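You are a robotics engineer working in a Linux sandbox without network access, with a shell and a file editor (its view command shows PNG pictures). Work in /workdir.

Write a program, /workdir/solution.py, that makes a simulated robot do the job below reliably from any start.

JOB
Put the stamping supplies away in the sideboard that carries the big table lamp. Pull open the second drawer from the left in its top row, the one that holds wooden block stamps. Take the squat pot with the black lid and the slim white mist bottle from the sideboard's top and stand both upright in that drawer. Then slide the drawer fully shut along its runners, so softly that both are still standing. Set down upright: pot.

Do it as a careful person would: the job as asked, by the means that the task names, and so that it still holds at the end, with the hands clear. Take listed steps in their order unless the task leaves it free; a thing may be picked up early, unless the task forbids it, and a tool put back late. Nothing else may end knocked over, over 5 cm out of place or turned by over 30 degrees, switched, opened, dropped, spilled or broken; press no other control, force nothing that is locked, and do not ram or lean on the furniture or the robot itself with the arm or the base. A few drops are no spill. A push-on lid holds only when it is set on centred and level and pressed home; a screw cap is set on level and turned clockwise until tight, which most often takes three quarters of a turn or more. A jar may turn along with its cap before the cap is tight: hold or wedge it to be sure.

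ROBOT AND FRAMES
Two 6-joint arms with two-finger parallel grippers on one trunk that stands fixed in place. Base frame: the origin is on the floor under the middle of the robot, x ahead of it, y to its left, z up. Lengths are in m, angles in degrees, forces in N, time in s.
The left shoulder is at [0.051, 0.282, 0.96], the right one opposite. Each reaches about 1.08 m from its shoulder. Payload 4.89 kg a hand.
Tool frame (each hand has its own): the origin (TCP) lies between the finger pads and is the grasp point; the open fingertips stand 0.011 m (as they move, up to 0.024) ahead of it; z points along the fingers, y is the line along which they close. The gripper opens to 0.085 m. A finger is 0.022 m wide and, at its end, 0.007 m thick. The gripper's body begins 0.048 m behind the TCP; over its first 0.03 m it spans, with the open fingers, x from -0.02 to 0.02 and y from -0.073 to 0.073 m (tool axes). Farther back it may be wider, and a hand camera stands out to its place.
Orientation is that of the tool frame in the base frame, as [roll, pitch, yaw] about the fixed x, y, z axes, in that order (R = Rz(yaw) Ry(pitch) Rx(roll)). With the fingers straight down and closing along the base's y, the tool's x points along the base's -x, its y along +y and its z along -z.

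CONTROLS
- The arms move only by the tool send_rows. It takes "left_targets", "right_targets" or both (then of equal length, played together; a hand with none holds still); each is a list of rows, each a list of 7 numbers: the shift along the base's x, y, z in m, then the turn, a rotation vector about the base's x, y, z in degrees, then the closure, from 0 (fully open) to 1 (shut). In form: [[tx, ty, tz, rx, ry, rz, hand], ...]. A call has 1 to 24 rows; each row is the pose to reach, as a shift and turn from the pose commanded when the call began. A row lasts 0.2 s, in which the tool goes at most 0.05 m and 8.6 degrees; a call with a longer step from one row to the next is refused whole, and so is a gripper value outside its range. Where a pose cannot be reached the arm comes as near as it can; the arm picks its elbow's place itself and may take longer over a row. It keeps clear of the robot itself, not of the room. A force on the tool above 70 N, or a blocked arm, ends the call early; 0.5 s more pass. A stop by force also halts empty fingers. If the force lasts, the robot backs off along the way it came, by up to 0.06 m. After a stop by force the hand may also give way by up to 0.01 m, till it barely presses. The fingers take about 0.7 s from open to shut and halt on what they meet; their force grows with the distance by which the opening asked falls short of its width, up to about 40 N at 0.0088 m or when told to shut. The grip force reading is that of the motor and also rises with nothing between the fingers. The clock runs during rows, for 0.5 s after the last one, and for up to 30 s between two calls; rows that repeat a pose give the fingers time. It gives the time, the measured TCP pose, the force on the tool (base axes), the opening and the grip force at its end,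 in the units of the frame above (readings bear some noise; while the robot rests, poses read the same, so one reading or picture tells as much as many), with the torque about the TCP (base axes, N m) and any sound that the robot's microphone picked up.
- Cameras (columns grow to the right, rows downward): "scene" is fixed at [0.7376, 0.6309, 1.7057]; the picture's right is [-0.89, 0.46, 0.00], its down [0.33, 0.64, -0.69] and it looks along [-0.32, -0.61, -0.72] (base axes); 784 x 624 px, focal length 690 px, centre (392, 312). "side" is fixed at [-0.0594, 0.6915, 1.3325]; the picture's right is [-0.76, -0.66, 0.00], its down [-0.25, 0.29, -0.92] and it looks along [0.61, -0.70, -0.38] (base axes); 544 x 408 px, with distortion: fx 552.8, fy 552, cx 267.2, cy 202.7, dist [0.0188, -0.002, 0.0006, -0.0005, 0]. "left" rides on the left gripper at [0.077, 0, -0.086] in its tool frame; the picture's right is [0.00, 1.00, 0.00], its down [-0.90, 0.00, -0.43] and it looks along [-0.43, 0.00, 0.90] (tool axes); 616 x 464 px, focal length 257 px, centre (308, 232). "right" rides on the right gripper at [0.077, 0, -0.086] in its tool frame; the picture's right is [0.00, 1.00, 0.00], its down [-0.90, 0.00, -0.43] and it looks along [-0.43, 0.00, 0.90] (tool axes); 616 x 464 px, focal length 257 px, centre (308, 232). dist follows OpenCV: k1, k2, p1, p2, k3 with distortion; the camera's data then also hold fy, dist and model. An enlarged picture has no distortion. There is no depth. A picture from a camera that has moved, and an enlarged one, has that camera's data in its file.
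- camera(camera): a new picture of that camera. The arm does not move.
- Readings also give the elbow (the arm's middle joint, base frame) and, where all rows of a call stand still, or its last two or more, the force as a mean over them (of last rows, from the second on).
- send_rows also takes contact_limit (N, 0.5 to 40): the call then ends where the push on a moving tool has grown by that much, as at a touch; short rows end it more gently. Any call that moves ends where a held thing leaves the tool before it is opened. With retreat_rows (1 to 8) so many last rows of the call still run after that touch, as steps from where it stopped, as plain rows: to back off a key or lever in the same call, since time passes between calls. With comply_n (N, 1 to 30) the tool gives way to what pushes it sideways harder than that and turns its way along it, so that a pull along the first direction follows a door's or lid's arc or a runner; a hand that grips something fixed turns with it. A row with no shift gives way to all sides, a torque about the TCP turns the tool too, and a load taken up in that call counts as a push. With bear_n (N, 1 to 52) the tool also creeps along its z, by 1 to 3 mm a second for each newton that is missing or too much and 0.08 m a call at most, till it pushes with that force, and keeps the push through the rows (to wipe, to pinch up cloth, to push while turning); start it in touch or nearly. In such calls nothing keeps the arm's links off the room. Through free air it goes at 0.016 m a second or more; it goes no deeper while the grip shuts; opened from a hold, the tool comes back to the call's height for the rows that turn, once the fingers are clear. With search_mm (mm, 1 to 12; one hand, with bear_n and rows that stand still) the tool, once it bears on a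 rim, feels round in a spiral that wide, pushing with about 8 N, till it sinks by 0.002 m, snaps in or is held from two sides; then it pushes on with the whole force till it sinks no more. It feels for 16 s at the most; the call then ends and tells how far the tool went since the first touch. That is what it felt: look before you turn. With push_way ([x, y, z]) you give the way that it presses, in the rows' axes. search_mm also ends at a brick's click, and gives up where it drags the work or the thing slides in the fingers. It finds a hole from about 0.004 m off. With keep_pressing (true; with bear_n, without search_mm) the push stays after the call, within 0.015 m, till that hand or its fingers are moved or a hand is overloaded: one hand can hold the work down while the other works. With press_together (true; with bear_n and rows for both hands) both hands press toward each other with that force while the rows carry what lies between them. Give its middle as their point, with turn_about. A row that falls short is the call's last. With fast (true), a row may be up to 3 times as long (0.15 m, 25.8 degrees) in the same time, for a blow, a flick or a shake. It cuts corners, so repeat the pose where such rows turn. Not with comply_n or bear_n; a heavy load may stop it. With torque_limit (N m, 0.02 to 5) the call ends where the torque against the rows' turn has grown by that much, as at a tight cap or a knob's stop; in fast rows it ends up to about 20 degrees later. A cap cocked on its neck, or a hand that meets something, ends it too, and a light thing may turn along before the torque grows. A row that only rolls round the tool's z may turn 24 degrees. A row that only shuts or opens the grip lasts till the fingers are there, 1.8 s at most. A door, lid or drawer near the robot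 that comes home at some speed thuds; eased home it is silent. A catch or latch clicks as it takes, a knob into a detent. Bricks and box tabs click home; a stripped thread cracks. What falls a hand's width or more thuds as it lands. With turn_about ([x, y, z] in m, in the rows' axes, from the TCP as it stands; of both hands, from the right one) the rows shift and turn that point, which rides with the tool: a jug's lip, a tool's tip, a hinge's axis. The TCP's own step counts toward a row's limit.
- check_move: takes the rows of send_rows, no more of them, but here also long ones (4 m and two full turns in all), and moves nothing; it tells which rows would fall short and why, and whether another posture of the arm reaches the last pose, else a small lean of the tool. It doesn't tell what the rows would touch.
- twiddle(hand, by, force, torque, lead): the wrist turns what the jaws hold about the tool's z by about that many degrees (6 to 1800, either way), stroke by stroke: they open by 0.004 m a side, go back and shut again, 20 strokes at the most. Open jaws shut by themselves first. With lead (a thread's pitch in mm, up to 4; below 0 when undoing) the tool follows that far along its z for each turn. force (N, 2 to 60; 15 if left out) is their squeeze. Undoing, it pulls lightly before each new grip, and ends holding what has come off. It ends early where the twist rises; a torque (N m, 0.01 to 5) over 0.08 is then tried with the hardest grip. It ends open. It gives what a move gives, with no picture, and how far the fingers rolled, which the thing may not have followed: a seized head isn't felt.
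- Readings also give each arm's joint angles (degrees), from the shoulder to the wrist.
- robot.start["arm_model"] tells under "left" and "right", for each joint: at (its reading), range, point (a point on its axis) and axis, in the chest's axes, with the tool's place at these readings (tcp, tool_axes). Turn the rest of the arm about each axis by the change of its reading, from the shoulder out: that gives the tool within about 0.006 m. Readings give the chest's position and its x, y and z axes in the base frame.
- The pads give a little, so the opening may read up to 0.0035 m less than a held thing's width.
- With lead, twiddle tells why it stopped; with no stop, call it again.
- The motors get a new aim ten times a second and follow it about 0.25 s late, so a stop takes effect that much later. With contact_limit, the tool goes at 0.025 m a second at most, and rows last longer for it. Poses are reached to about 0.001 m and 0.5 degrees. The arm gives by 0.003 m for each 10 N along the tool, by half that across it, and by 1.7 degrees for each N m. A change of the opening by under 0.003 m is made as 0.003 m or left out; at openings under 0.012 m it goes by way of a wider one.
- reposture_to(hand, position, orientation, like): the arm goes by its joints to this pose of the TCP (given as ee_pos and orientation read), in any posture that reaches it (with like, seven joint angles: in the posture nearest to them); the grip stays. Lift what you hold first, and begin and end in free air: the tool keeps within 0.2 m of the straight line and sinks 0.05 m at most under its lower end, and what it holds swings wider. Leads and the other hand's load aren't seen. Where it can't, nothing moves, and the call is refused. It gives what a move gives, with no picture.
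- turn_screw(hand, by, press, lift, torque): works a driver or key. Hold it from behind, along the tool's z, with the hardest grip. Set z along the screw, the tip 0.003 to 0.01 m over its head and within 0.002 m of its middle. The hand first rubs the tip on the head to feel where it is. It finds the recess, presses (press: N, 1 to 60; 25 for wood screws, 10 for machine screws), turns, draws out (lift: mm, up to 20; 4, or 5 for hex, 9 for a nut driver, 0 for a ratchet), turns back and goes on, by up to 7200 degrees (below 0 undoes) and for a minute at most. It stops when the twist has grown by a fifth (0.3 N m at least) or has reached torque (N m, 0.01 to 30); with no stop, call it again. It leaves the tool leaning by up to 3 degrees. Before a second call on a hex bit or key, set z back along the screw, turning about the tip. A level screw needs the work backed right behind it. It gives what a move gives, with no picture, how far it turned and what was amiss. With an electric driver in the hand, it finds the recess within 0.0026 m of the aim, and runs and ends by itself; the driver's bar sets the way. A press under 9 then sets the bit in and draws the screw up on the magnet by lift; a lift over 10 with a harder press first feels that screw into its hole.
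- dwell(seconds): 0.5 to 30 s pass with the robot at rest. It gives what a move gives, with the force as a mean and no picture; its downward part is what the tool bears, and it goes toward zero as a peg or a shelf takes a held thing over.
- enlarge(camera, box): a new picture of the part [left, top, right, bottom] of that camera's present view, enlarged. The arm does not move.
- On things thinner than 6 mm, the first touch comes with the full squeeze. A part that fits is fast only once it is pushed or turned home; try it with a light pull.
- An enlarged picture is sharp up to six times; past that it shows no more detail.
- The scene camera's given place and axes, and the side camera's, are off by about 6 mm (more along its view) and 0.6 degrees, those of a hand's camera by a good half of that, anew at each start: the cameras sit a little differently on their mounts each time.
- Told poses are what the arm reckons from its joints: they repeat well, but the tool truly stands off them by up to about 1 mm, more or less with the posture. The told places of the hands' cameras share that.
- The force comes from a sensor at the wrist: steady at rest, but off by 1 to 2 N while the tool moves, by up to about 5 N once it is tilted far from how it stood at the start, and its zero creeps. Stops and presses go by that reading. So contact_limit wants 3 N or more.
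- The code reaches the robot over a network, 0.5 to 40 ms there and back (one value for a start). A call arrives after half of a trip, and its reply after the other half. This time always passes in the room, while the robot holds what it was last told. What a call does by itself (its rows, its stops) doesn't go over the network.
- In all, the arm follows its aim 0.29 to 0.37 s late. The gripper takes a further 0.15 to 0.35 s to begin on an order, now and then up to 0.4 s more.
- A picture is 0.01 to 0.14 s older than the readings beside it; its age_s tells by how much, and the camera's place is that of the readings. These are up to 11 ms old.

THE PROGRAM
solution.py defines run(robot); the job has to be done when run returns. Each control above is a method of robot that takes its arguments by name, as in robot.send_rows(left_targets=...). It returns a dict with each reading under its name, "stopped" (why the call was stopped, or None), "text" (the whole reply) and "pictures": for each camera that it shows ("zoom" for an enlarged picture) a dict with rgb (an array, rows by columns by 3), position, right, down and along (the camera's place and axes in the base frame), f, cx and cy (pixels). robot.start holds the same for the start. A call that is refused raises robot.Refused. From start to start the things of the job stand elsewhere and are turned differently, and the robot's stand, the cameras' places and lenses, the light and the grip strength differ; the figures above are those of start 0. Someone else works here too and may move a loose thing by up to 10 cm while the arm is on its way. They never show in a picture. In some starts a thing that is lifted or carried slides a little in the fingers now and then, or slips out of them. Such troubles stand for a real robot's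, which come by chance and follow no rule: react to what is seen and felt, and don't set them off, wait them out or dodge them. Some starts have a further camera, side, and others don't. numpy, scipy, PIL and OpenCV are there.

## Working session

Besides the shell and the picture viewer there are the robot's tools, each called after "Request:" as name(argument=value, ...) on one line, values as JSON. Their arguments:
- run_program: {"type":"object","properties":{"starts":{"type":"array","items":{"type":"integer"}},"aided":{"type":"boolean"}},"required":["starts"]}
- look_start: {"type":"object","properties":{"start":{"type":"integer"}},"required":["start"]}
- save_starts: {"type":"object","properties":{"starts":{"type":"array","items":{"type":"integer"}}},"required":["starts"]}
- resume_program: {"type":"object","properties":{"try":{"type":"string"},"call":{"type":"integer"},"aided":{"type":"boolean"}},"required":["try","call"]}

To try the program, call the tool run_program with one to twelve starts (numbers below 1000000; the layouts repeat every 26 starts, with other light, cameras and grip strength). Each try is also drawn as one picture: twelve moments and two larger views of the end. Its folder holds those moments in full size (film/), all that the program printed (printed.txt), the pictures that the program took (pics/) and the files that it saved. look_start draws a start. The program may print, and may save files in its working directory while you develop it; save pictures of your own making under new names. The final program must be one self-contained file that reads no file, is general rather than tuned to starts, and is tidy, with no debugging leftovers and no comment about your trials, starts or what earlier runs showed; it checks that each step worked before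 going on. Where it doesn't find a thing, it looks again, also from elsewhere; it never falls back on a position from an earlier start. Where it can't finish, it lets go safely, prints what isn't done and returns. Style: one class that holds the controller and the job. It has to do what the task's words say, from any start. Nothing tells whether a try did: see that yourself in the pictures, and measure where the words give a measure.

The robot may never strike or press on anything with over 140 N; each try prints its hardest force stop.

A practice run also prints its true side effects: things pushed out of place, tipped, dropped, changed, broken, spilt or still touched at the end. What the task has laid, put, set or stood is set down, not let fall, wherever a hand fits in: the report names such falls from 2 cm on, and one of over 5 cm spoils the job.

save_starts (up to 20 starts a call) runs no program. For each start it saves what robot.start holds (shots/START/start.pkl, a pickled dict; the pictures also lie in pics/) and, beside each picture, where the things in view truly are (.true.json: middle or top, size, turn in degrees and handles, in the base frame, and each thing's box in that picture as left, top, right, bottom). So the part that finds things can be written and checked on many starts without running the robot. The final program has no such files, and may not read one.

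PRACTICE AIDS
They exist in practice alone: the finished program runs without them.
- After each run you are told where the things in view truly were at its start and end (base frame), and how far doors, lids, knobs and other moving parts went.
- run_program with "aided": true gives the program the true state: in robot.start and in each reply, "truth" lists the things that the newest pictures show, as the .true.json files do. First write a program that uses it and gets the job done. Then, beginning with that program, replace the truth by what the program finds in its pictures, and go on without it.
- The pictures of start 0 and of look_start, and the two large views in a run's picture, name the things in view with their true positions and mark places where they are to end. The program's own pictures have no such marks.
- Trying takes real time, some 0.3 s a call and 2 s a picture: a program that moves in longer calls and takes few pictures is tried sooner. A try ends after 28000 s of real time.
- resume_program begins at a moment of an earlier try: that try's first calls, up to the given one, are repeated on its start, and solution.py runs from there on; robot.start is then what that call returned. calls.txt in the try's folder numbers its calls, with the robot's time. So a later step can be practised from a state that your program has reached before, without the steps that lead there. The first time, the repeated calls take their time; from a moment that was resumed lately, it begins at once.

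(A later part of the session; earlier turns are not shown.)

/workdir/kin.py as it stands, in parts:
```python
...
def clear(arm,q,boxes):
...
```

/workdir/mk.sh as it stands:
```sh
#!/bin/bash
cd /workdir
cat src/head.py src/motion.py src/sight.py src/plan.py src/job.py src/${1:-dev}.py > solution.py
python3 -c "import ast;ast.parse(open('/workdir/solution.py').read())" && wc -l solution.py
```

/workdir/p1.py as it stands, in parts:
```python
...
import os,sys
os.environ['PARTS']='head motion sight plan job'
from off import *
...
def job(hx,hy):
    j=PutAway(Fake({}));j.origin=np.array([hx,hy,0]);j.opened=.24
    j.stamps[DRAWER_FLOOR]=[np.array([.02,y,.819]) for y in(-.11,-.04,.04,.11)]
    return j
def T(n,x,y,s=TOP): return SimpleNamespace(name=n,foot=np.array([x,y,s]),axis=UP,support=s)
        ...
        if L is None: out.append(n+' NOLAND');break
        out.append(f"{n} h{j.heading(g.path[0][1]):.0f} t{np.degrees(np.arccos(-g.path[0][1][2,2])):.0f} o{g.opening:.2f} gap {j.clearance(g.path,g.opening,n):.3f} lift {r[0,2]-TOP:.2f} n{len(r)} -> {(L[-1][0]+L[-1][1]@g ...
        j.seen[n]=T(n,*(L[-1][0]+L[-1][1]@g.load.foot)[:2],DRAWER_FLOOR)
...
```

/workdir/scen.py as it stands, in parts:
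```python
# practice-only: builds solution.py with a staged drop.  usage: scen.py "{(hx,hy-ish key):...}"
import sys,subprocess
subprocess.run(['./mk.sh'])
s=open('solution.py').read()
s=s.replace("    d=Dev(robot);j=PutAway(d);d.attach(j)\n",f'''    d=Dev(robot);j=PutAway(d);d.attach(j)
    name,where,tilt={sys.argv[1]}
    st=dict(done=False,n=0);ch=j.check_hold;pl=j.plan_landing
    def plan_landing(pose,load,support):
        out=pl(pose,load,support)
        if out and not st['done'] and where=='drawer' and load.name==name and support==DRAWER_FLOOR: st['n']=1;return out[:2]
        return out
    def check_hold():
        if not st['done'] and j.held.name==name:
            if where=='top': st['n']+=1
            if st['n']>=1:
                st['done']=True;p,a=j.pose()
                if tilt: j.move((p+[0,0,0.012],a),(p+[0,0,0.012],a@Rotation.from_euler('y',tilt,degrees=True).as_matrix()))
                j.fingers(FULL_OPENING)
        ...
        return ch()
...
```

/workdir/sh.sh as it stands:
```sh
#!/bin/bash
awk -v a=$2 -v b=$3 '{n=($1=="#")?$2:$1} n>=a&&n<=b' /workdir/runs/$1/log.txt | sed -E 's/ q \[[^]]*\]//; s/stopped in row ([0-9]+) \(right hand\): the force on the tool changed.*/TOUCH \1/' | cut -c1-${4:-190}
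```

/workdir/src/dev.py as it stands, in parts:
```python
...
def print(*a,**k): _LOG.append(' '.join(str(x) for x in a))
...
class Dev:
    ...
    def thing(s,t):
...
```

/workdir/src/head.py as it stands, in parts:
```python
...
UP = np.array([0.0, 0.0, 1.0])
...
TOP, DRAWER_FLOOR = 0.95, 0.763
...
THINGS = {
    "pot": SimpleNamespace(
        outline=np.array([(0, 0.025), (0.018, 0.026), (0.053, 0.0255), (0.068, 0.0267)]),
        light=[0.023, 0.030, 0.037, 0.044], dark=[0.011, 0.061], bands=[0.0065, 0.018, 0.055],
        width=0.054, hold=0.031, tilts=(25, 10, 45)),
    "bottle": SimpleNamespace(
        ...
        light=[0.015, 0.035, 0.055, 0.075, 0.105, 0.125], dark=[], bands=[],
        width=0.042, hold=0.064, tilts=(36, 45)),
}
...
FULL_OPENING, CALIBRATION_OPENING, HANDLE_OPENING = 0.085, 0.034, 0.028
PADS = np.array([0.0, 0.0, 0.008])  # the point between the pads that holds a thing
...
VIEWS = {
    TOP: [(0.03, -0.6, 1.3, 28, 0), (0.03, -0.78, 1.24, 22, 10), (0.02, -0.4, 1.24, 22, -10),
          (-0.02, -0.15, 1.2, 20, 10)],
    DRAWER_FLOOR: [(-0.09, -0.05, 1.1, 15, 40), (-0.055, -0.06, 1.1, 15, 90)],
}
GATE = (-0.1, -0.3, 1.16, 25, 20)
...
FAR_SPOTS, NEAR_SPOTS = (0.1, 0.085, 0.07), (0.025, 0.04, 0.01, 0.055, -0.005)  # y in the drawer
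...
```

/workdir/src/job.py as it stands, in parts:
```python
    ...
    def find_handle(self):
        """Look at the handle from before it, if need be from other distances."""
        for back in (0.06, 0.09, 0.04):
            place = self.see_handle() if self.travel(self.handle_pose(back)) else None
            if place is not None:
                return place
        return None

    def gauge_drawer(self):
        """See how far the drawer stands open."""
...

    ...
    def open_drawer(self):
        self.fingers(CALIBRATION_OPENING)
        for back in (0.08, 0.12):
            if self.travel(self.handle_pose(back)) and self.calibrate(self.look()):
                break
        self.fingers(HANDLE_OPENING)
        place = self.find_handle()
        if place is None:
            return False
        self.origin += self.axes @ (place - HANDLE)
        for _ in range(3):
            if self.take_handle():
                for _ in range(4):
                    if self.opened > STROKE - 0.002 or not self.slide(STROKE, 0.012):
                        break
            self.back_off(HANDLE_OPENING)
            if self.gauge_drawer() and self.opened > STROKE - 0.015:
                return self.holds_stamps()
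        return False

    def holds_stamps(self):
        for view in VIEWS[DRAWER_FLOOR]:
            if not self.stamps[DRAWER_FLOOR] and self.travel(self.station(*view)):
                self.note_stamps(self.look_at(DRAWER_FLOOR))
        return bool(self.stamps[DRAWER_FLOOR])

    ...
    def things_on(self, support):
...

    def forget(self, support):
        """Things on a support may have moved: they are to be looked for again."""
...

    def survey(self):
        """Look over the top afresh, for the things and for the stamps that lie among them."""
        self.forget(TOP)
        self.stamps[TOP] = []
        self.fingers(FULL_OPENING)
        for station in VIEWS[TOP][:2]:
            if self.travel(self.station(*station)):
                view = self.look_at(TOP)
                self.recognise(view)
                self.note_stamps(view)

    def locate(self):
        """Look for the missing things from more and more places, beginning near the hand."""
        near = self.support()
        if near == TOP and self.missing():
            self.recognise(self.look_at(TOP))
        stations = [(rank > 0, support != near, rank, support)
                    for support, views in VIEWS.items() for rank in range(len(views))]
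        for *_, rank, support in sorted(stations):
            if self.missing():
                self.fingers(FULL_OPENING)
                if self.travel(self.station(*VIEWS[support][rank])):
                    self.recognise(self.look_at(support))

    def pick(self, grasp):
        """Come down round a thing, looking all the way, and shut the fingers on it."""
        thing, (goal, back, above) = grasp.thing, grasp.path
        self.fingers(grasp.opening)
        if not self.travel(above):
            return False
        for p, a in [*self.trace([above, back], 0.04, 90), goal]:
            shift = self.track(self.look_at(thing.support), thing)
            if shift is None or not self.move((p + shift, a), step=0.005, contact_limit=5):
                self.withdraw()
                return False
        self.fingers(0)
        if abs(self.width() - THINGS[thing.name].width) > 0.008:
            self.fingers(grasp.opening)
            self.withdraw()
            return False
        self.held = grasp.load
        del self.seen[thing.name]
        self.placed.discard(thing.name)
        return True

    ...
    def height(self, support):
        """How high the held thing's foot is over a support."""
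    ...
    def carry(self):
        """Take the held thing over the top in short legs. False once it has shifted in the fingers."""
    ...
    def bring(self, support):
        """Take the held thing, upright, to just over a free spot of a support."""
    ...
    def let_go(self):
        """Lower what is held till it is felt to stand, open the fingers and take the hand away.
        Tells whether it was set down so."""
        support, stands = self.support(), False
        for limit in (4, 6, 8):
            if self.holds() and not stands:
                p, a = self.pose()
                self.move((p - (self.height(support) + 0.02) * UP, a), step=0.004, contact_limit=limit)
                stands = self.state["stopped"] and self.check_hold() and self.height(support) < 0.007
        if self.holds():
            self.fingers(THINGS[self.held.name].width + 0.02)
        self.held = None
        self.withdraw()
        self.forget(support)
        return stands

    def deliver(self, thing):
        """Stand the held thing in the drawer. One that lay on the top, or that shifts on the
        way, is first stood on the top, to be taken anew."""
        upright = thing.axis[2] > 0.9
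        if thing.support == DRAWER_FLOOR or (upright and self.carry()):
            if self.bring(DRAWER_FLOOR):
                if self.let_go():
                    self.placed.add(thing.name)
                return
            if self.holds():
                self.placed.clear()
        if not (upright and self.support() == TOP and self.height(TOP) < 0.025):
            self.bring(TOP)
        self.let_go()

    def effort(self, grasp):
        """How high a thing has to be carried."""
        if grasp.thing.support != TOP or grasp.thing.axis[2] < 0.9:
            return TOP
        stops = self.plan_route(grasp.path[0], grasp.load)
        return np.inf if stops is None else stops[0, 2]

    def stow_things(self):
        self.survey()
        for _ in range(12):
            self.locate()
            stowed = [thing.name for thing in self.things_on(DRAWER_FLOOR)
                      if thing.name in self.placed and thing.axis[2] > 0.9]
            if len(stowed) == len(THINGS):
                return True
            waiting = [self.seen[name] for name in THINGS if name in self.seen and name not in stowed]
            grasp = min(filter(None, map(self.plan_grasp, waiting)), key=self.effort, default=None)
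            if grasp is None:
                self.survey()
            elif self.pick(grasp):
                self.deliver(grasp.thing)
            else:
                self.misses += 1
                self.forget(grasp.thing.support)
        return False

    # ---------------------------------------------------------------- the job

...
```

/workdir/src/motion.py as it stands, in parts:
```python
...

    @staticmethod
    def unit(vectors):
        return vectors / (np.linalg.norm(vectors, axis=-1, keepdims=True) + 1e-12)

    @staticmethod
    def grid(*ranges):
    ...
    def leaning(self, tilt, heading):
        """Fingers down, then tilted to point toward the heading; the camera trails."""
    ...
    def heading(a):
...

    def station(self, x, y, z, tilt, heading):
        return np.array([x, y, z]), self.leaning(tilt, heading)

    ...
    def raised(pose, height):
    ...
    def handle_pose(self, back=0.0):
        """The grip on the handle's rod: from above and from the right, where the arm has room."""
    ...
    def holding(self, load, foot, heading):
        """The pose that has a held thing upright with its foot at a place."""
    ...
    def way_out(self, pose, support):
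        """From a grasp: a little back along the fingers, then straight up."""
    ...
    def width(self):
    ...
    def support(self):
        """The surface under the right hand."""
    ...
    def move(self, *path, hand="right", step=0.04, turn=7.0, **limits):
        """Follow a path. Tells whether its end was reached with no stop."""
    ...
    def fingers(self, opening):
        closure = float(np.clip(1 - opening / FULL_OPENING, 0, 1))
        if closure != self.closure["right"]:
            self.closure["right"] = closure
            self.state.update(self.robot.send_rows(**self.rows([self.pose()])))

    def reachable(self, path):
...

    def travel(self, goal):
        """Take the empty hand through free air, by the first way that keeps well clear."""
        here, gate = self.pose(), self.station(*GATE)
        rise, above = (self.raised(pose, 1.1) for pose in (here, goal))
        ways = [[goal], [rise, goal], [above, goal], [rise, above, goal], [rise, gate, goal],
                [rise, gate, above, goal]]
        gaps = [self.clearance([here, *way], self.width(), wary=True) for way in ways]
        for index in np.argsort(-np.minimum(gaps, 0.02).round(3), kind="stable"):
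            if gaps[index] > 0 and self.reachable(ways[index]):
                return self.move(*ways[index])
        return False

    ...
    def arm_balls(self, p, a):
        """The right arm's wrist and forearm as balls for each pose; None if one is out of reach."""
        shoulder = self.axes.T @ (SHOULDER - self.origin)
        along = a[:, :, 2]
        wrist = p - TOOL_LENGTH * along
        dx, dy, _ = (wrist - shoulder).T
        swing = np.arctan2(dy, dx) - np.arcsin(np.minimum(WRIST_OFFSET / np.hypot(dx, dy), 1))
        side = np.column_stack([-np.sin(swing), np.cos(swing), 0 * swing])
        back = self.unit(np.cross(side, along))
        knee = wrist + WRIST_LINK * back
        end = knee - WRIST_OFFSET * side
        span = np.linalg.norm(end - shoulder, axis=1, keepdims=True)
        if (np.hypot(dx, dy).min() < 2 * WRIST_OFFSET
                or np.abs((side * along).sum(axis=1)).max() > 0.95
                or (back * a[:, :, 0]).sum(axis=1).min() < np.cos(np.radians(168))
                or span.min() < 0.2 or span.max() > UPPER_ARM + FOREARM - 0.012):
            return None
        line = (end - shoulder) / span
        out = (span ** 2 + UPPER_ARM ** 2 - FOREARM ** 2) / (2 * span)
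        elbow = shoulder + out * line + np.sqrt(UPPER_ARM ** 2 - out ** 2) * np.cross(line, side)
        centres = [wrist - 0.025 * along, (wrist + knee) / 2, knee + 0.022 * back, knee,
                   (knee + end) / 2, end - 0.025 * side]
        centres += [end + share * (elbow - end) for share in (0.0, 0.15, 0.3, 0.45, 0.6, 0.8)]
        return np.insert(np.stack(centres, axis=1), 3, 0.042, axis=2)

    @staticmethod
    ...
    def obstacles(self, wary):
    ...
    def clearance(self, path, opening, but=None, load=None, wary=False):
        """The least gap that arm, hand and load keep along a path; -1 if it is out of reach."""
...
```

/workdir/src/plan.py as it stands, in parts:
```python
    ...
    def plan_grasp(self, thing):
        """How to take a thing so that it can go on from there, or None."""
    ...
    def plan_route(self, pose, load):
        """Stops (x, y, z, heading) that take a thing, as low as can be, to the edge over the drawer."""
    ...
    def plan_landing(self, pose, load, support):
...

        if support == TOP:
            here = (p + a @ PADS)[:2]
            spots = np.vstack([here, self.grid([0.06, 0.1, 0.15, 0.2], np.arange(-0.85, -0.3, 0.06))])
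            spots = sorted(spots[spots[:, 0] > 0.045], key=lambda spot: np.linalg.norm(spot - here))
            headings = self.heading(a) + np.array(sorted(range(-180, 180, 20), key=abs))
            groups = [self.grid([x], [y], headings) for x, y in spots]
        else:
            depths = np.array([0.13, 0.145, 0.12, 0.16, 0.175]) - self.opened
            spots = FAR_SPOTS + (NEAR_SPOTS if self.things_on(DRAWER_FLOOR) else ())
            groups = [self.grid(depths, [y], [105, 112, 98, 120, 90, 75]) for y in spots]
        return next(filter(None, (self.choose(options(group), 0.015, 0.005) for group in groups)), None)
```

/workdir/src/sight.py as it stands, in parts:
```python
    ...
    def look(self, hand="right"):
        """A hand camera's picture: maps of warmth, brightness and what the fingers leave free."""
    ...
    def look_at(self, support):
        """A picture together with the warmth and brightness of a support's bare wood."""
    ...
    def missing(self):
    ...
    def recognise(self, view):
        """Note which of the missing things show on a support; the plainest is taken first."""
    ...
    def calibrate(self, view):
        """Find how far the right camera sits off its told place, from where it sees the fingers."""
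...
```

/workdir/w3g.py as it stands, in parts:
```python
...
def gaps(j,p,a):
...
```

```bash
cd /workdir && python3 - <<'EOF'
def sub(f,a,b):
    s=open(f).read();assert s.count(a)==1,(f,a,s.count(a));open(f,'w').write(s.replace(a,b))
sub('src/motion.py','''        centres = [wrist - 0.025 * along, (wrist + knee) / 2, knee + 0.022 * back, knee,
                   (knee + end) / 2, end - 0.025 * side]
        centres += [end + share * (elbow - end) for share in (0.0, 0.15, 0.3, 0.45, 0.6, 0.8)]
        return np.insert(np.stack(centres, axis=1), 3, 0.042, axis=2)
''','''        joints = [wrist - 0.025 * along, (wrist + knee) / 2, knee + 0.018 * back, knee, (knee + end) / 2]
        forearm = [end + share * (elbow - end) for share in (0.0, 0.1, 0.2, 0.3, 0.45, 0.6, 0.8)]
        return np.hstack([np.insert(np.stack(centres, axis=1), 3, radius, axis=2)
                          for centres, radius in ((joints, 0.042), (forearm, 0.061))])
''')
sub('src/plan.py',"spots = FAR_SPOTS + (NEAR_SPOTS if self.things_on(DRAWER_FLOOR) else ())","spots = NEAR_SPOTS + FAR_SPOTS if self.things_on(DRAWER_FLOOR) else FAR_SPOTS")
EOF
cat > p4.py <<'EOF'
import sys;sys.argv=['','0','0']
from p1 import *
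def load(j,n,tilt):
    a=j.leaning(tilt,0);p=THINGS[n].hold*UP-a@PADS
    return SimpleNamespace(name=n,foot=a.T@-p,axis=a.T@UP)
for hx,hy in((.508,.232),(.508,.282),(.558,.232),(.558,.282),(.558,.332),(.608,.282),(.508,.332),(.608,.332)):
  print(hx,hy,'handle',end=' ')
  j=job(hx,hy);o=[]
  for op in(0,.12,.24):
      j.opened=op;o+=[j.clearance([j.handle_pose(b)]*2,.028,wary=True) for b in(.06,.14)]
      B=j.arm_balls(*[x[None] for x in j.handle_pose()])[0];low,high=j.obstacles(True).transpose(1,0,2);c=B[:,None,:3]
      o.append((np.linalg.norm(c-np.clip(c,low,high),axis=2)-B[:,3:]).min())
  print(np.round(o,3),'views',[round(j.clearance([j.station(*v)]*2,.085,wary=True),3) for v in VIEWS[TOP]+VIEWS[DRAWER_FLOOR]+[GATE]])
  for n,tilts in(('pot',(10,18,25,32)),('bottle',(28,36,45))):
    for y in(.1,.025):
      j.seen={} if y>.05 else {'o':T('pot' if n=='bottle' else 'bottle',-.11,.1,DRAWER_FLOOR)}
      out=[]
      for t in tilts:
        L=load(j,n,t)
        g=max((min(j.clearance(j.way_out(j.holding(L,np.array([x,y,DRAWER_FLOOR]),h),DRAWER_FLOOR),THINGS[n].width+.02,n),1),x,h) for x in(-.13,-.12,-.11,-.10,-.09) for h in(90,98,105,112,120,130))
        out.append(f"t{t}: {g[0]:.3f} x{g[1]} h{g[2]}")
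      print('    ',n,y,' | '.join(out))
EOF
python3 p4.py
```

```text
0.508 0.232 handle [0.025 0.07  0.031 0.04  0.086 0.077 0.04  0.086 0.049] views [0.195, 0.136, 0.099, 0.102, 0.069, 0.018, 0.111]
     pot 0.1 t10: 0.017 x-0.09 h120 | t18: 0.022 x-0.1 h105 | t25: 0.014 x-0.13 h130 | t32: 0.004 x-0.13 h112
     pot 0.025 t10: 0.023 x-0.1 h130 | t18: 0.022 x-0.1 h120 | t25: 0.019 x-0.11 h112 | t32: 0.012 x-0.12 h112
     bottle 0.1 t28: 0.027 x-0.09 h90 | t36: 0.013 x-0.13 h130 | t45: -0.003 x-0.12 h105
     bottle 0.025 t28: 0.032 x-0.1 h112 | t36: 0.020 x-0.11 h105 | t45: 0.013 x-0.12 h105
0.508 0.282 handle [0.025 0.07  0.026 0.04  0.086 0.07  0.04  0.086 0.044] views [0.195, 0.136, 0.099, 0.102, 0.069, 0.018, 0.111]
     pot 0.1 t10: 0.017 x-0.09 h120 | t18: 0.020 x-0.1 h98 | t25: 0.011 x-0.11 h98 | t32: -0.000 x-0.12 h105
     pot 0.025 t10: 0.023 x-0.1 h130 | t18: 0.022 x-0.1 h112 | t25: 0.016 x-0.1 h98 | t32: 0.004 x-0.11 h105
     bottle 0.1 t28: 0.023 x-0.11 h120 | t36: 0.008 x-0.13 h130 | t45: -0.004 x-0.13 h105
     bottle 0.025 t28: 0.027 x-0.1 h105 | t36: 0.016 x-0.11 h98 | t45: 0.008 x-0.09 h90
0.558 0.232 handle [0.025 0.07  0.038 0.04  0.086 0.087 0.04  0.086 0.061] views [0.195, 0.136, 0.099, 0.102, 0.069, 0.018, 0.111]
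     pot 0.1 t10: 0.017 x-0.09 h120 | t18: 0.022 x-0.1 h112 | t25: 0.017 x-0.12 h120 | t32: 0.007 x-0.12 h112
     pot 0.025 t10: 0.023 x-0.1 h130 | t18: 0.022 x-0.1 h120 | t25: 0.021 x-0.1 h105 | t32: 0.014 x-0.11 h112
     bottle 0.1 t28: 0.030 x-0.09 h90 | t36: 0.019 x-0.13 h130 | t45: 0.002 x-0.13 h112
     bottle 0.025 t28: 0.034 x-0.1 h112 | t36: 0.024 x-0.11 h112 | t45: 0.013 x-0.11 h105
0.558 0.282 handle [0.025 0.07  0.032 0.04  0.086 0.08  0.04  0.086 0.056] views [0.195, 0.136, 0.099, 0.102, 0.069, 0.018, 0.111]
     pot 0.1 t10: 0.017 x-0.09 h120 | t18: 0.022 x-0.1 h105 | t25: 0.015 x-0.13 h130 | t32: 0.004 x-0.13 h112
     pot 0.025 t10: 0.023 x-0.1 h130 | t18: 0.022 x-0.1 h120 | t25: 0.020 x-0.11 h112 | t32: 0.011 x-0.12 h112
     bottle 0.1 t28: 0.029 x-0.09 h90 | t36: 0.014 x-0.13 h130 | t45: -0.003 x-0.12 h105
     bottle 0.025 t28: 0.032 x-0.1 h112 | t36: 0.020 x-0.11 h105 | t45: 0.012 x-0.12 h105
0.558 0.332 handle [0.025 0.07  0.027 0.04  0.086 0.074 0.04  0.086 0.051] views [0.195, 0.136, 0.099, 0.102, 0.069, 0.018, 0.111]
     pot 0.1 t10: -1.000 x-0.09 h130 | t18: 0.020 x-0.1 h98 | t25: 0.011 x-0.11 h98 | t32: 0.001 x-0.12 h105
     pot 0.025 t10: 0.023 x-0.1 h130 | t18: 0.022 x-0.1 h120 | t25: 0.016 x-0.1 h98 | t32: 0.004 x-0.11 h105
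     bottle 0.1 t28: 0.023 x-0.09 h90 | t36: 0.010 x-0.11 h98 | t45: -0.005 x-0.13 h105
     bottle 0.025 t28: 0.028 x-0.1 h105 | t36: 0.016 x-0.11 h98 | t45: 0.008 x-0.09 h90
0.608 0.282 handle [0.025 0.07  0.037 0.04  0.086 0.089 0.04  0.086 0.066] views [0.195, 0.136, 0.099, 0.102, 0.069, 0.018, 0.111]
     pot 0.1 t10: 0.014 x-0.1 h98 | t18: 0.022 x-0.1 h112 | t25: 0.017 x-0.12 h120 | t32: 0.007 x-0.12 h112
     pot 0.025 t10: 0.023 x-0.1 h130 | t18: 0.022 x-0.1 h120 | t25: 0.021 x-0.1 h105 | t32: 0.014 x-0.12 h112
     bottle 0.1 t28: 0.030 x-0.09 h90 | t36: 0.019 x-0.13 h130 | t45: 0.001 x-0.13 h112
     bottle 0.025 t28: 0.034 x-0.1 h112 | t36: 0.023 x-0.11 h112 | t45: 0.013 x-0.12 h105
0.508 0.332 handle [0.025 0.07  0.022 0.04  0.086 0.064 0.04  0.086 0.041] views [0.195, 0.136, 0.099, 0.102, 0.069, 0.018, 0.111]
     pot 0.1 t10: 0.015 x-0.11 h112 | t18: 0.017 x-0.1 h90 | t25: 0.008 x-0.1 h90 | t32: -0.003 x-0.13 h105
     pot 0.025 t10: 0.023 x-0.1 h130 | t18: 0.021 x-0.11 h130 | t25: 0.011 x-0.11 h98 | t32: 0.003 x-0.12 h105
     bottle 0.1 t28: 0.021 x-0.12 h120 | t36: 0.006 x-0.1 h130 | t45: -0.009 x-0.12 h98
     bottle 0.025 t28: 0.024 x-0.1 h98 | t36: 0.012 x-0.11 h98 | t45: 0.008 x-0.1 h90
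0.608 0.332 handle [0.025 0.07  0.032 0.04  0.086 0.082 0.04  0.086 0.061] views [0.195, 0.136, 0.099, 0.102, 0.069, 0.018, 0.111]
     pot 0.1 t10: -1.000 x-0.09 h130 | t18: 0.007 x-0.11 h90 | t25: 0.015 x-0.11 h105 | t32: 0.004 x-0.13 h112
     pot 0.025 t10: 0.023 x-0.1 h130 | t18: 0.022 x-0.1 h120 | t25: 0.020 x-0.11 h112 | t32: 0.011 x-0.12 h112
     bottle 0.1 t28: 0.029 x-0.09 h90 | t36: 0.012 x-0.12 h105 | t45: -0.002 x-0.12 h105
     bottle 0.025 t28: 0.032 x-0.1 h112 | t36: 0.020 x-0.11 h105 | t45: 0.010 x-0.12 h105
```

```bash
cd /workdir && python3 - <<'EOF'
def sub(f,a,b):
    s=open(f).read();assert s.count(a)==1,(f,a,s.count(a));open(f,'w').write(s.replace(a,b))
H,M,S,P,J=[f'src/{n}.py' for n in 'head motion sight plan job'.split()]
sub(H,"tilts=(25, 10, 45)","tilts=(20, 10, 35, 45)")
sub(H,"tilts=(36, 45)","tilts=(32, 45)")
sub(P,"np.array([0.13, 0.145, 0.12, 0.16, 0.175])","np.array([0.135, 0.125, 0.145, 0.16, 0.11])")
sub(P,"[105, 112, 98, 120, 90, 75]","[105, 112, 98, 120, 90]")
sub(P,"0.015, 0.005) for group","0.018, 0.008) for group")
sub(M,'''        for index in np.argsort(-np.minimum(gaps, 0.02).round(3), kind="stable"):
            if gaps[index] > 0 and self.reachable(ways[index]):
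''','''        least = np.clip(self.clearance([here], self.width(), wary=True) - 0.002, -0.03, 0)
        for index in np.argsort(-np.minimum(gaps, 0.02).round(3), kind="stable"):
            if gaps[index] > least and self.reachable(ways[index]):
''')
sub(J,'''        self.fingers(FULL_OPENING)
        for station in VIEWS[TOP][:2]:
            if self.travel(self.station(*station)):
''','''        for station in VIEWS[TOP][:2]:
            if self.travel(self.station(*station), FULL_OPENING):
''')
sub(J,'''            if self.missing():
                self.fingers(FULL_OPENING)
                if self.travel(self.station(*VIEWS[support][rank])):
                    self.recognise(self.look_at(support))
''','''            if self.missing() and self.travel(self.station(*VIEWS[support][rank]), FULL_OPENING):
                self.recognise(self.look_at(support))
''')
sub(J,'''        self.fingers(grasp.opening)
        if not self.travel(above):
''','''        if not self.travel(above, grasp.opening):
''')
sub(J,"self.travel(self.handle_pose(back)) else None","self.travel(self.handle_pose(back), HANDLE_OPENING) else None")
sub(J,'''        self.fingers(CALIBRATION_OPENING)
        for back in (0.08, 0.12):
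            if self.travel(self.handle_pose(back)) and self.calibrate(self.look()):
                break
        self.fingers(HANDLE_OPENING)
''','''        for back in (0.08, 0.12):
            if self.travel(self.handle_pose(back), CALIBRATION_OPENING) and self.calibrate(self.look()):
                break
''')
sub(J,"and self.travel(self.station(*view)):","and self.travel(self.station(*view), FULL_OPENING):")
sub(J,'''        self.fingers(HANDLE_OPENING)
        self.gauge_drawer()
''','''        if not self.gauge_drawer():
            return False
''')
sub(M,'''    def travel(self, goal):
        """Take the empty hand through free air, by the first way that keeps well clear."""
''','''    def travel(self, goal, opening):
        """Take the empty hand through free air, by the first way that keeps well clear,
        and have it there with the fingers at an opening."""
        self.fingers(min(opening, FULL_OPENING * (1 - self.closure["right"])))
''')
sub(M,'''            if gaps[index] > least and self.reachable(ways[index]):
                return self.move(*ways[index])
        return False
''','''            if gaps[index] > least and self.reachable(ways[index]):
                arrived = self.move(*ways[index])
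                if arrived:
                    self.fingers(opening)
                return arrived
        return False
''')
sub(M,'''        if closure != self.closure["right"]:''','''        if abs(closure - self.closure["right"]) > 0.001:''')
s=open(J).read();i=s.index('    def deliver(');k=s.index('    # ---------------------------------------------------------------- the job')
open(J,'w').write(s[:i]+'''    def deliver(self, thing):
        """Stand the held thing in the drawer. It is first stood on the top, to be taken anew, if it
        lay there, if it shifts on the way or if the other one has fallen over in the drawer."""
        upright = self.stands(thing)
        if (all(map(self.stands, self.things_on(DRAWER_FLOOR)))
                and (thing.support == DRAWER_FLOOR or (upright and self.carry()))
                and self.bring(DRAWER_FLOOR)):
            if self.let_go():
                self.placed.add(thing.name)
            return
        if not (upright and self.support() == TOP and self.height(TOP) < 0.025):
            self.bring(TOP)
        self.let_go()

    def effort(self, grasp):
        """How high a thing has to be carried."""
        if grasp.thing.support != TOP or not self.stands(grasp.thing):
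            return TOP
        stops = self.plan_route(grasp.path[0], grasp.load)
        return np.inf if stops is None else stops[0, 2]

    def stowed(self):
        """The things that were set down in the drawer and have been seen to stand there."""
        return self.placed & {thing.name for thing in self.things_on(DRAWER_FLOOR) if self.stands(thing)}

    def stow_things(self):
        for _ in range(3):
            self.survey()
            for _ in range(8):
                self.locate()
                waiting = [self.seen[name] for name in THINGS if name in self.seen.keys() - self.stowed()]
                grasp = min(filter(None, map(self.plan_grasp, waiting)), key=self.effort, default=None)
                if grasp is None:
                    break
                if self.pick(grasp):
                    self.deliver(grasp.thing)
                else:
                    self.misses += 1
                    self.forget(grasp.thing.support)
            if len(self.stowed()) == len(THINGS):
                return True
            if not self.missing():
                self.placed.clear()  # the stowed thing may be what blocks the other
        return False

'''+s[k:])
sub(P,"upright = thing.axis[2] > 0.9","upright = self.stands(thing)")
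sub(M,'''    def station(self,''','''    @staticmethod
    def stands(thing):
        return thing.axis[2] > 0.9

    def station(self,''')
s=open(J).read()
s=s.replace('''        support, stands = self.support(), False''','''        support, down = self.support(), False''').replace("and not stands:","and not down:").replace("                stands = self.state","                down = self.state").replace("        return stands\n","        return down\n")
open(J,'w').write(s)
sub('p1.py',"{j.heading(L[-1][1]):.0f}\")","{j.heading(L[-1][1]):.0f} lgap {j.clearance(j.way_out((L[-1][0]-[0,0,(L[-1][0]+L[-1][1]@g.load.foot)[2]-DRAWER_FLOOR],L[-1][1]),DRAWER_FLOOR),THINGS[n].width+.02,n):.3f}\")")
EOF
./mk.sh; (python3 p1.py 2 120 > v/p1a.txt & python3 p1.py 3 120 > v/p1b.txt; wait); cat v/p1a.txt v/p1b.txt > v/p1.txt; grep -c . v/p1.txt; grep NO v/p1.txt; grep -o "\-> [^|]* lgap [0-9.]*" v/p1.txt | sed -E 's/ +/ /g' | awk '{g=$NF; $NF=""; n[$0]++; if(!($0 in m)||g<m[$0])m[$0]=g} END{for(k in n)print n[k],k,m[k]}' | sort -rn | head -20; grep -o "lift [0-9.]*" v/p1.txt | sort | uniq -c;  grep -o "\(pot\|bottle\) h[-0-9]* t[0-9]*" v/p1.txt | awk '{print $1,$3}' | sort | uniq -c; grep -o "[0-9.]*s$" v/p1.txt | sort -rn | head -3
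```

```text
1033 solution.py
240
[0.61 0.28] [[0.37, -0.75], [0.28, -0.59]] pot NOLAND 0.4s
[0.61 0.33] [[0.38, -0.74], [0.25, -0.65]] pot NOLAND 1.0s
[0.61 0.29] [[0.38, -0.58], [0.11, -0.84]] pot NOLAND 0.2s
[0.61 0.33] [[0.36, -0.6], [0.3, -0.82]] pot NOLAND 0.1s
[0.61 0.31] [[0.33, -0.41], [0.18, -0.41]] pot NOLAND 0.6s
[0.56 0.24] [[0.38, -0.37], [0.12, -0.74]] pot NOLAND 0.2s
[0.61 0.29] [[0.35, -0.58], [0.3, -0.39]] pot NOLAND 0.2s
[0.56 0.33] [[0.23, -0.87], [0.07, -0.66]] pot NOLAND 0.4s
[0.56 0.3 ] [[0.29, -0.86], [0.32, -0.65]] pot NOLAND 0.2s
[0.61 0.32] [[0.35, -0.86], [0.27, -0.7]] pot NOLAND 0.8s
[0.61 0.27] [[0.36, -0.82], [0.1, -0.85]] pot NOLAND 0.2s
200 -> [-0.105 0.025] 105 lgap  0.017
152 -> [-0.105 0.1 ] 105 lgap  0.016
33 -> [-0.105 0.1 ] 98 lgap  0.015
29 -> [-0.095 0.1 ] 90 lgap  0.014
20 -> [-0.105 0.025] 98 lgap  0.018
5 -> [-0.115 0.025] 105 lgap  0.012
4 -> [-0.105 0.085] 90 lgap  0.012
4 -> [-0.095 0.085] 90 lgap  0.022
3 -> [-0.105 0.1 ] 90 lgap  0.012
3 -> [-0.095 0.1 ] 98 lgap  0.022
3 -> [-0.08 0.025] 98 lgap  0.018
1 -> [-0.095 0.085] 98 lgap  0.022
1 -> [-0.08 0.025] 105 lgap  0.014
    458 lift 0.02
    229 bottle t32
    229 pot t20
1.6s
1.6s
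1.6s
```

```bash
cd /workdir && sed -i 's/tilts=(20, 10, 35, 45)/tilts=(20, 26, 10, 45)/' src/head.py && ./mk.sh && (python3 p1.py 2 120 > v/p1a.txt & python3 p1.py 3 120 > v/p1b.txt; wait); cat v/p1a.txt v/p1b.txt > v/p1.txt; grep NO v/p1.txt; grep "t26" v/p1.txt | cut -c1-120 | head -4; cat > p5.py <<'EOF'
import sys;sys.argv=['','0','0']
from p1 import *
for hx,hy in((.508,.232),(.508,.282),(.558,.332),(.608,.282)):
  for n in THINGS:
    out=[]
    for x,y in((.07,-.34),(.07,-.28),(.068,-.2),(.065,-.1),(.075,-.15)):
        j=job(hx,hy);t=T(n,x,y);j.seen={n:t};g=j.plan_grasp(t)
        if not g: out.append('NOGRASP');continue
        j.seen={};r=j.plan_route(g.path[0],g.load)
        L=r is not None and j.plan_landing(j.holding(g.load,r[-1,:3],r[-1,3]),g.load,DRAWER_FLOOR)
        v=[j.clearance([j.station(*v),j.raised(j.station(*v),1.1),g.path[2]],.085,wary=True) for v in VIEWS[TOP][::3]]
        out.append(f"h{j.heading(g.path[0][1]):.0f} t{np.degrees(np.arccos(-g.path[0][1][2,2])):.0f} o{g.opening:.3f} g{j.clearance(g.path,g.opening,n):.3f} {r is not None} {bool(L)} {min(v):.3f}")
    print(hx,hy,n,' | '.join(out))
# room for the second thing when the first stands at the nearest of the far spots
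for hx,hy in((.508,.232),(.508,.282),(.558,.332),(.608,.282)):
  for n,o in(('pot','bottle'),('bottle','pot')):
    out=[]
    for fy in(.095,.08,.065):
        j=job(hx,hy);t=T(n,.1,-.5);g=j.plan_grasp(t);j.seen={o:T(o,-.1,fy,DRAWER_FLOOR)}
        L=j.plan_landing(j.holding(g.load,np.array([.065,-.1,.97]),20),g.load,DRAWER_FLOOR)
        out.append(L and (L[-1][0]+L[-1][1]@g.load.foot)[:2].round(3))
    print(hx,hy,n,out)
EOF
python3 p5.py
```

```text
1033 solution.py
[0.61 0.28] [[0.37, -0.75], [0.28, -0.59]] pot h15 t26 o0.09 gap 0.024 lift 0.02 n4 -> [-0.105  0.1  ] 105 lgap 0.016 | 
[0.61 0.33] [[0.38, -0.74], [0.25, -0.65]] pot h15 t26 o0.09 gap 0.024 lift 0.02 n4 -> [-0.105  0.1  ] 98 lgap 0.011 | b
[0.61 0.29] [[0.38, -0.58], [0.11, -0.84]] pot h15 t26 o0.09 gap 0.024 lift 0.02 n3 -> [-0.105  0.1  ] 105 lgap 0.016 | 
[0.61 0.33] [[0.36, -0.6], [0.3, -0.82]] pot h15 t26 o0.09 gap 0.024 lift 0.02 n3 -> [-0.105  0.1  ] 98 lgap 0.011 | bot
0.508 0.232 pot h15 t20 o0.085 g0.024 True True 0.036 | h15 t20 o0.085 g0.022 True True 0.028 | h15 t20 o0.085 g0.024 True True 0.030 | h15 t20 o0.085 g0.024 True True 0.033 | h15 t20 o0.085 g0.017 True True 0.023
0.508 0.232 bottle h15 t32 o0.085 g0.056 True True 0.035 | h15 t32 o0.085 g0.045 True True 0.035 | h15 t32 o0.085 g0.037 True True 0.035 | h15 t32 o0.085 g0.040 True True 0.035 | h15 t32 o0.085 g0.030 True True 0.030
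0.508 0.282 pot h15 t20 o0.085 g0.024 True True 0.036 | h15 t20 o0.085 g0.022 True True 0.028 | h15 t20 o0.085 g0.024 True True 0.030 | h15 t20 o0.085 g0.024 True True 0.033 | h15 t20 o0.085 g0.017 True True 0.023
0.508 0.282 bottle h15 t32 o0.085 g0.056 True True 0.035 | h15 t32 o0.085 g0.045 True True 0.035 | h15 t32 o0.085 g0.037 True True 0.035 | h15 t32 o0.085 g0.040 True True 0.035 | h15 t32 o0.085 g0.030 True True 0.030
0.558 0.332 pot h15 t20 o0.085 g0.024 True True 0.036 | h15 t20 o0.085 g0.022 True True 0.028 | h15 t20 o0.085 g0.024 True True 0.030 | h15 t20 o0.085 g0.024 True True 0.033 | h15 t20 o0.085 g0.017 True True 0.023
0.558 0.332 bottle h15 t32 o0.085 g0.056 True True 0.035 | h15 t32 o0.085 g0.045 True True 0.035 | h15 t32 o0.085 g0.037 True True 0.035 | h15 t32 o0.085 g0.040 True True 0.035 | h15 t32 o0.085 g0.030 True True 0.030
0.608 0.282 pot h15 t20 o0.085 g0.024 True True 0.036 | h15 t20 o0.085 g0.022 True True 0.028 | h15 t20 o0.085 g0.024 True True 0.030 | h15 t20 o0.085 g0.024 True True 0.033 | h15 t20 o0.085 g0.017 True True 0.023
0.608 0.282 bottle h15 t32 o0.085 g0.056 True True 0.035 | h15 t32 o0.085 g0.045 True True 0.035 | h15 t32 o0.085 g0.037 True True 0.035 | h15 t32 o0.085 g0.040 True True 0.035 | h15 t32 o0.085 g0.030 True True 0.030
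0.508 0.232 pot [array([-0.105,  0.025]), array([-0.105,  0.01 ]), array([-0.105, -0.005])]
0.508 0.232 bottle [array([-0.105,  0.025]), array([-0.08 ,  0.025]), array([-0.08,  0.01])]
0.508 0.282 pot [array([-0.105,  0.025]), array([-0.105,  0.01 ]), array([-0.105, -0.005])]
0.508 0.282 bottle [array([-0.105,  0.025]), array([-0.08 ,  0.025]), array([-0.08,  0.01])]
0.558 0.332 pot [array([-0.105,  0.025]), array([-0.105,  0.01 ]), array([-0.105, -0.005])]
0.558 0.332 bottle [array([-0.105,  0.025]), array([-0.08 ,  0.025]), array([-0.08,  0.01])]
0.608 0.282 pot [array([-0.105,  0.025]), array([-0.105,  0.01 ]), array([-0.105, -0.005])]
0.608 0.282 bottle [array([-0.105,  0.025]), array([-0.08 ,  0.025]), array([-0.08,  0.01])]
```

```bash
cd /workdir && python3 scen.py "'bottle','top',30" && cat > dg.sh <<'EOF'
#!/bin/bash
for d in /workdir/runs/$1*; do r=$(basename $d); n=$(grep STAGED $d/log.txt | awk '{print $3}'); echo == $r $n; /workdir/sh.sh $r ${n:-0} 999 ${2:-200} | grep -v "^# [0-9]* t.* w [0-9.]* *$" | grep -v "note_stamps\|survey\|deliver\|plan_route\|see_handle\|track \[\|see_hold\|TOUCH\|take_handle" | sed -E 's/ +/ /g' | uniq -f1 | head -${3:-40}; done
EOF
chmod +x dg.sh
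```

```text
1033 solution.py
```

Request:
run_program(starts=[29,43], aided=true)

```text
start 29: the program ran to its end; ended at 274 s after 187 calls; force stops 0; side effects: none; picture: runs/015_start29/film.png
truly, at the start (base frame, m): lamp sideboard second upper drawer middle [0.66, 0.282, 0.813], slid to 0.0 (shut 0.0, open 0.26); primer pot middle [0.588, -0.439, 0.984], turned -39.0 degrees; ink mist bottle middle [0.704, -0.368, 1.017], turned -59.0 degrees; table lamp middle [0.74, 0.255, 1.162], turned -90.0 degrees
truly, at the end (base frame, m): lamp sideboard second upper drawer middle [0.66, 0.282, 0.813], slid to 0.0 (shut 0.0, open 0.26); primer pot middle [0.654, 0.38, 0.797], turned 36.0 degrees; ink mist bottle middle [0.644, 0.306, 0.83], turned 20.0 degrees; table lamp switch middle [0.739, 0.129, 1.01], turned to -12.0 degrees (shut -12.0, open 12.0); table lamp middle [0.74, 0.255, 1.162], turned -90.0 degrees; lamp sideboard third upper drawer middle [0.66, -0.081, 0.813], slid to 0.0 (shut 0.0, open 0.26); table lamp cord middle [0.72, 0.447, 0.964]; lamp sideboard second lower drawer middle [0.66, 0.282, 0.635], slid to 0.0 (shut 0.0, open 0.26)
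truly, parts that move: lamp sideboard second upper drawer slides from 0 (shut) to 260 (open) mm: 0 at the start, 0 to 240 on the way, 0 at the end; lamp sideboard second lower drawer slides from 0 (shut) to 260 (open) mm: 0 at the start, 0 to 0 on the way, 0 at the end; lamp sideboard third upper drawer slides from 0 (shut) to 260 (open) mm: 0 at the start, 0 to 0 on the way, 0 at the end; lamp sideboard first upper drawer slides from 0 (shut) to 260 (open) mm: 0 at the start, 0 to 0 on the way, 0 at the end; table lamp switch turns from -12 (shut) to 12 (open) degrees: -12 at the start, -12 to -12 on the way, -12 at the end; digit 1 key slides from 0 (shut) to 9 (open) mm: -0 at the start, -0 to -0 on the way, -0 at the end; letter q key slides from 0 (shut) to 9 (open) mm: -0 at the start, -0 to -0 on the way, -0 at the end; letter a key slides from 0 (shut) to 9 (open) mm: -0 at the start, -0 to -0 on the way, -0 at the end
The pot and the bottle stand in the drawer, and it is shut.

start 43: the program ran to its end; ended at 410 s after 319 calls; force stops 0; side effects: mister tipped; picture: runs/015_start43/film.png
truly, at the start (base frame, m): lamp sideboard second upper drawer middle [0.71, 0.332, 0.813], slid to 0.0 (shut 0.0, open 0.26); primer pot middle [0.612, -0.193, 0.984], turned -94.0 degrees; ink mist bottle middle [0.784, -0.539, 1.017], turned -125.0 degrees; table lamp middle [0.79, 0.305, 1.162], turned -90.0 degrees; table lamp switch middle [0.789, 0.179, 1.01], turned to -12.0 degrees (shut -12.0, open 12.0); table lamp cord middle [0.77, 0.497, 0.964]
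truly, at the end (base frame, m): lamp sideboard second upper drawer middle [0.47, 0.332, 0.813], slid to 0.2403 (shut 0.0, open 0.26); primer pot middle [0.461, 0.434, 0.797], turned -19.0 degrees; lamp sideboard second upper drawer top [0.51, 0.332, 0.763], turned -90.0 degrees; ink mist bottle middle [0.806, -0.561, 1.012], turned -137.0 degrees; digit 1 key middle [0.723, -0.628, 1.019], slid to -0.0 (shut 0.0, open 0.009); digit 2 key middle [0.723, -0.65, 1.019], slid to -0.0 (shut 0.0, open 0.009); letter q key middle [0.702, -0.639, 1.01], slid to -0.0 (shut 0.0, open 0.009); digit 3 key middle [0.723, -0.673, 1.019], slid to -0.0 (shut 0.0, open 0.009); letter w key middle [0.702, -0.661, 1.01], slid to -0.0 (shut 0.0, open 0.009); digit 4 key middle [0.723, -0.695, 1.019], slid to -0.0 (shut 0.0, open 0.009); letter a key middle [0.681, -0.65, 1.001], slid to -0.0 (shut 0.0, open 0.009); letter e key middle [0.702, -0.684, 1.01], slid to -0.0 (shut 0.0, open 0.009); card blank middle [0.877, -0.74, 1.083], turned 180.0 degrees; letter s key middle [0.681, -0.673, 1.001], slid to -0.0 (shut 0.0, open 0.009); digit 5 key middle [0.723, -0.718, 1.019], slid to -0.0 (shut 0.0, open 0.009); typewriter carriage middle [0.864, -0.738, 1.046], slid to -0.0 (shut 0.0, open 0.09)
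truly, parts that move: lamp sideboard second upper drawer slides from 0 (shut) to 260 (open) mm: 0 at the start, 0 to 240.3 on the way, 240.3 at the end; table lamp switch turns from -12 (shut) to 12 (open) degrees: -12 at the start, -12 to -12 on the way, -12 at the end; lamp sideboard second lower drawer slides from 0 (shut) to 260 (open) mm: 0 at the start, 0 to 0 on the way, 0 at the end; lamp sideboard third upper drawer slides from 0 (shut) to 260 (open) mm: 0 at the start, 0 to 0 on the way, 0 at the end; lamp sideboard first upper drawer slides from 0 (shut) to 260 (open) mm: 0 at the start, 0 to 0 on the way, 0 at the end; digit 1 key slides from 0 (shut) to 9 (open) mm: -0 at the start, -0 to -0 on the way, -0 at the end; letter q key slides from 0 (shut) to 9 (open) mm: -0 at the start, -0 to -0 on the way, -0 at the end; letter a key slides from 0 (shut) to 9 (open) mm: -0 at the start, -0 to -0 on the way, -0 at the end
Not done: stand the pot and the bottle in the drawer; shut the drawer
```

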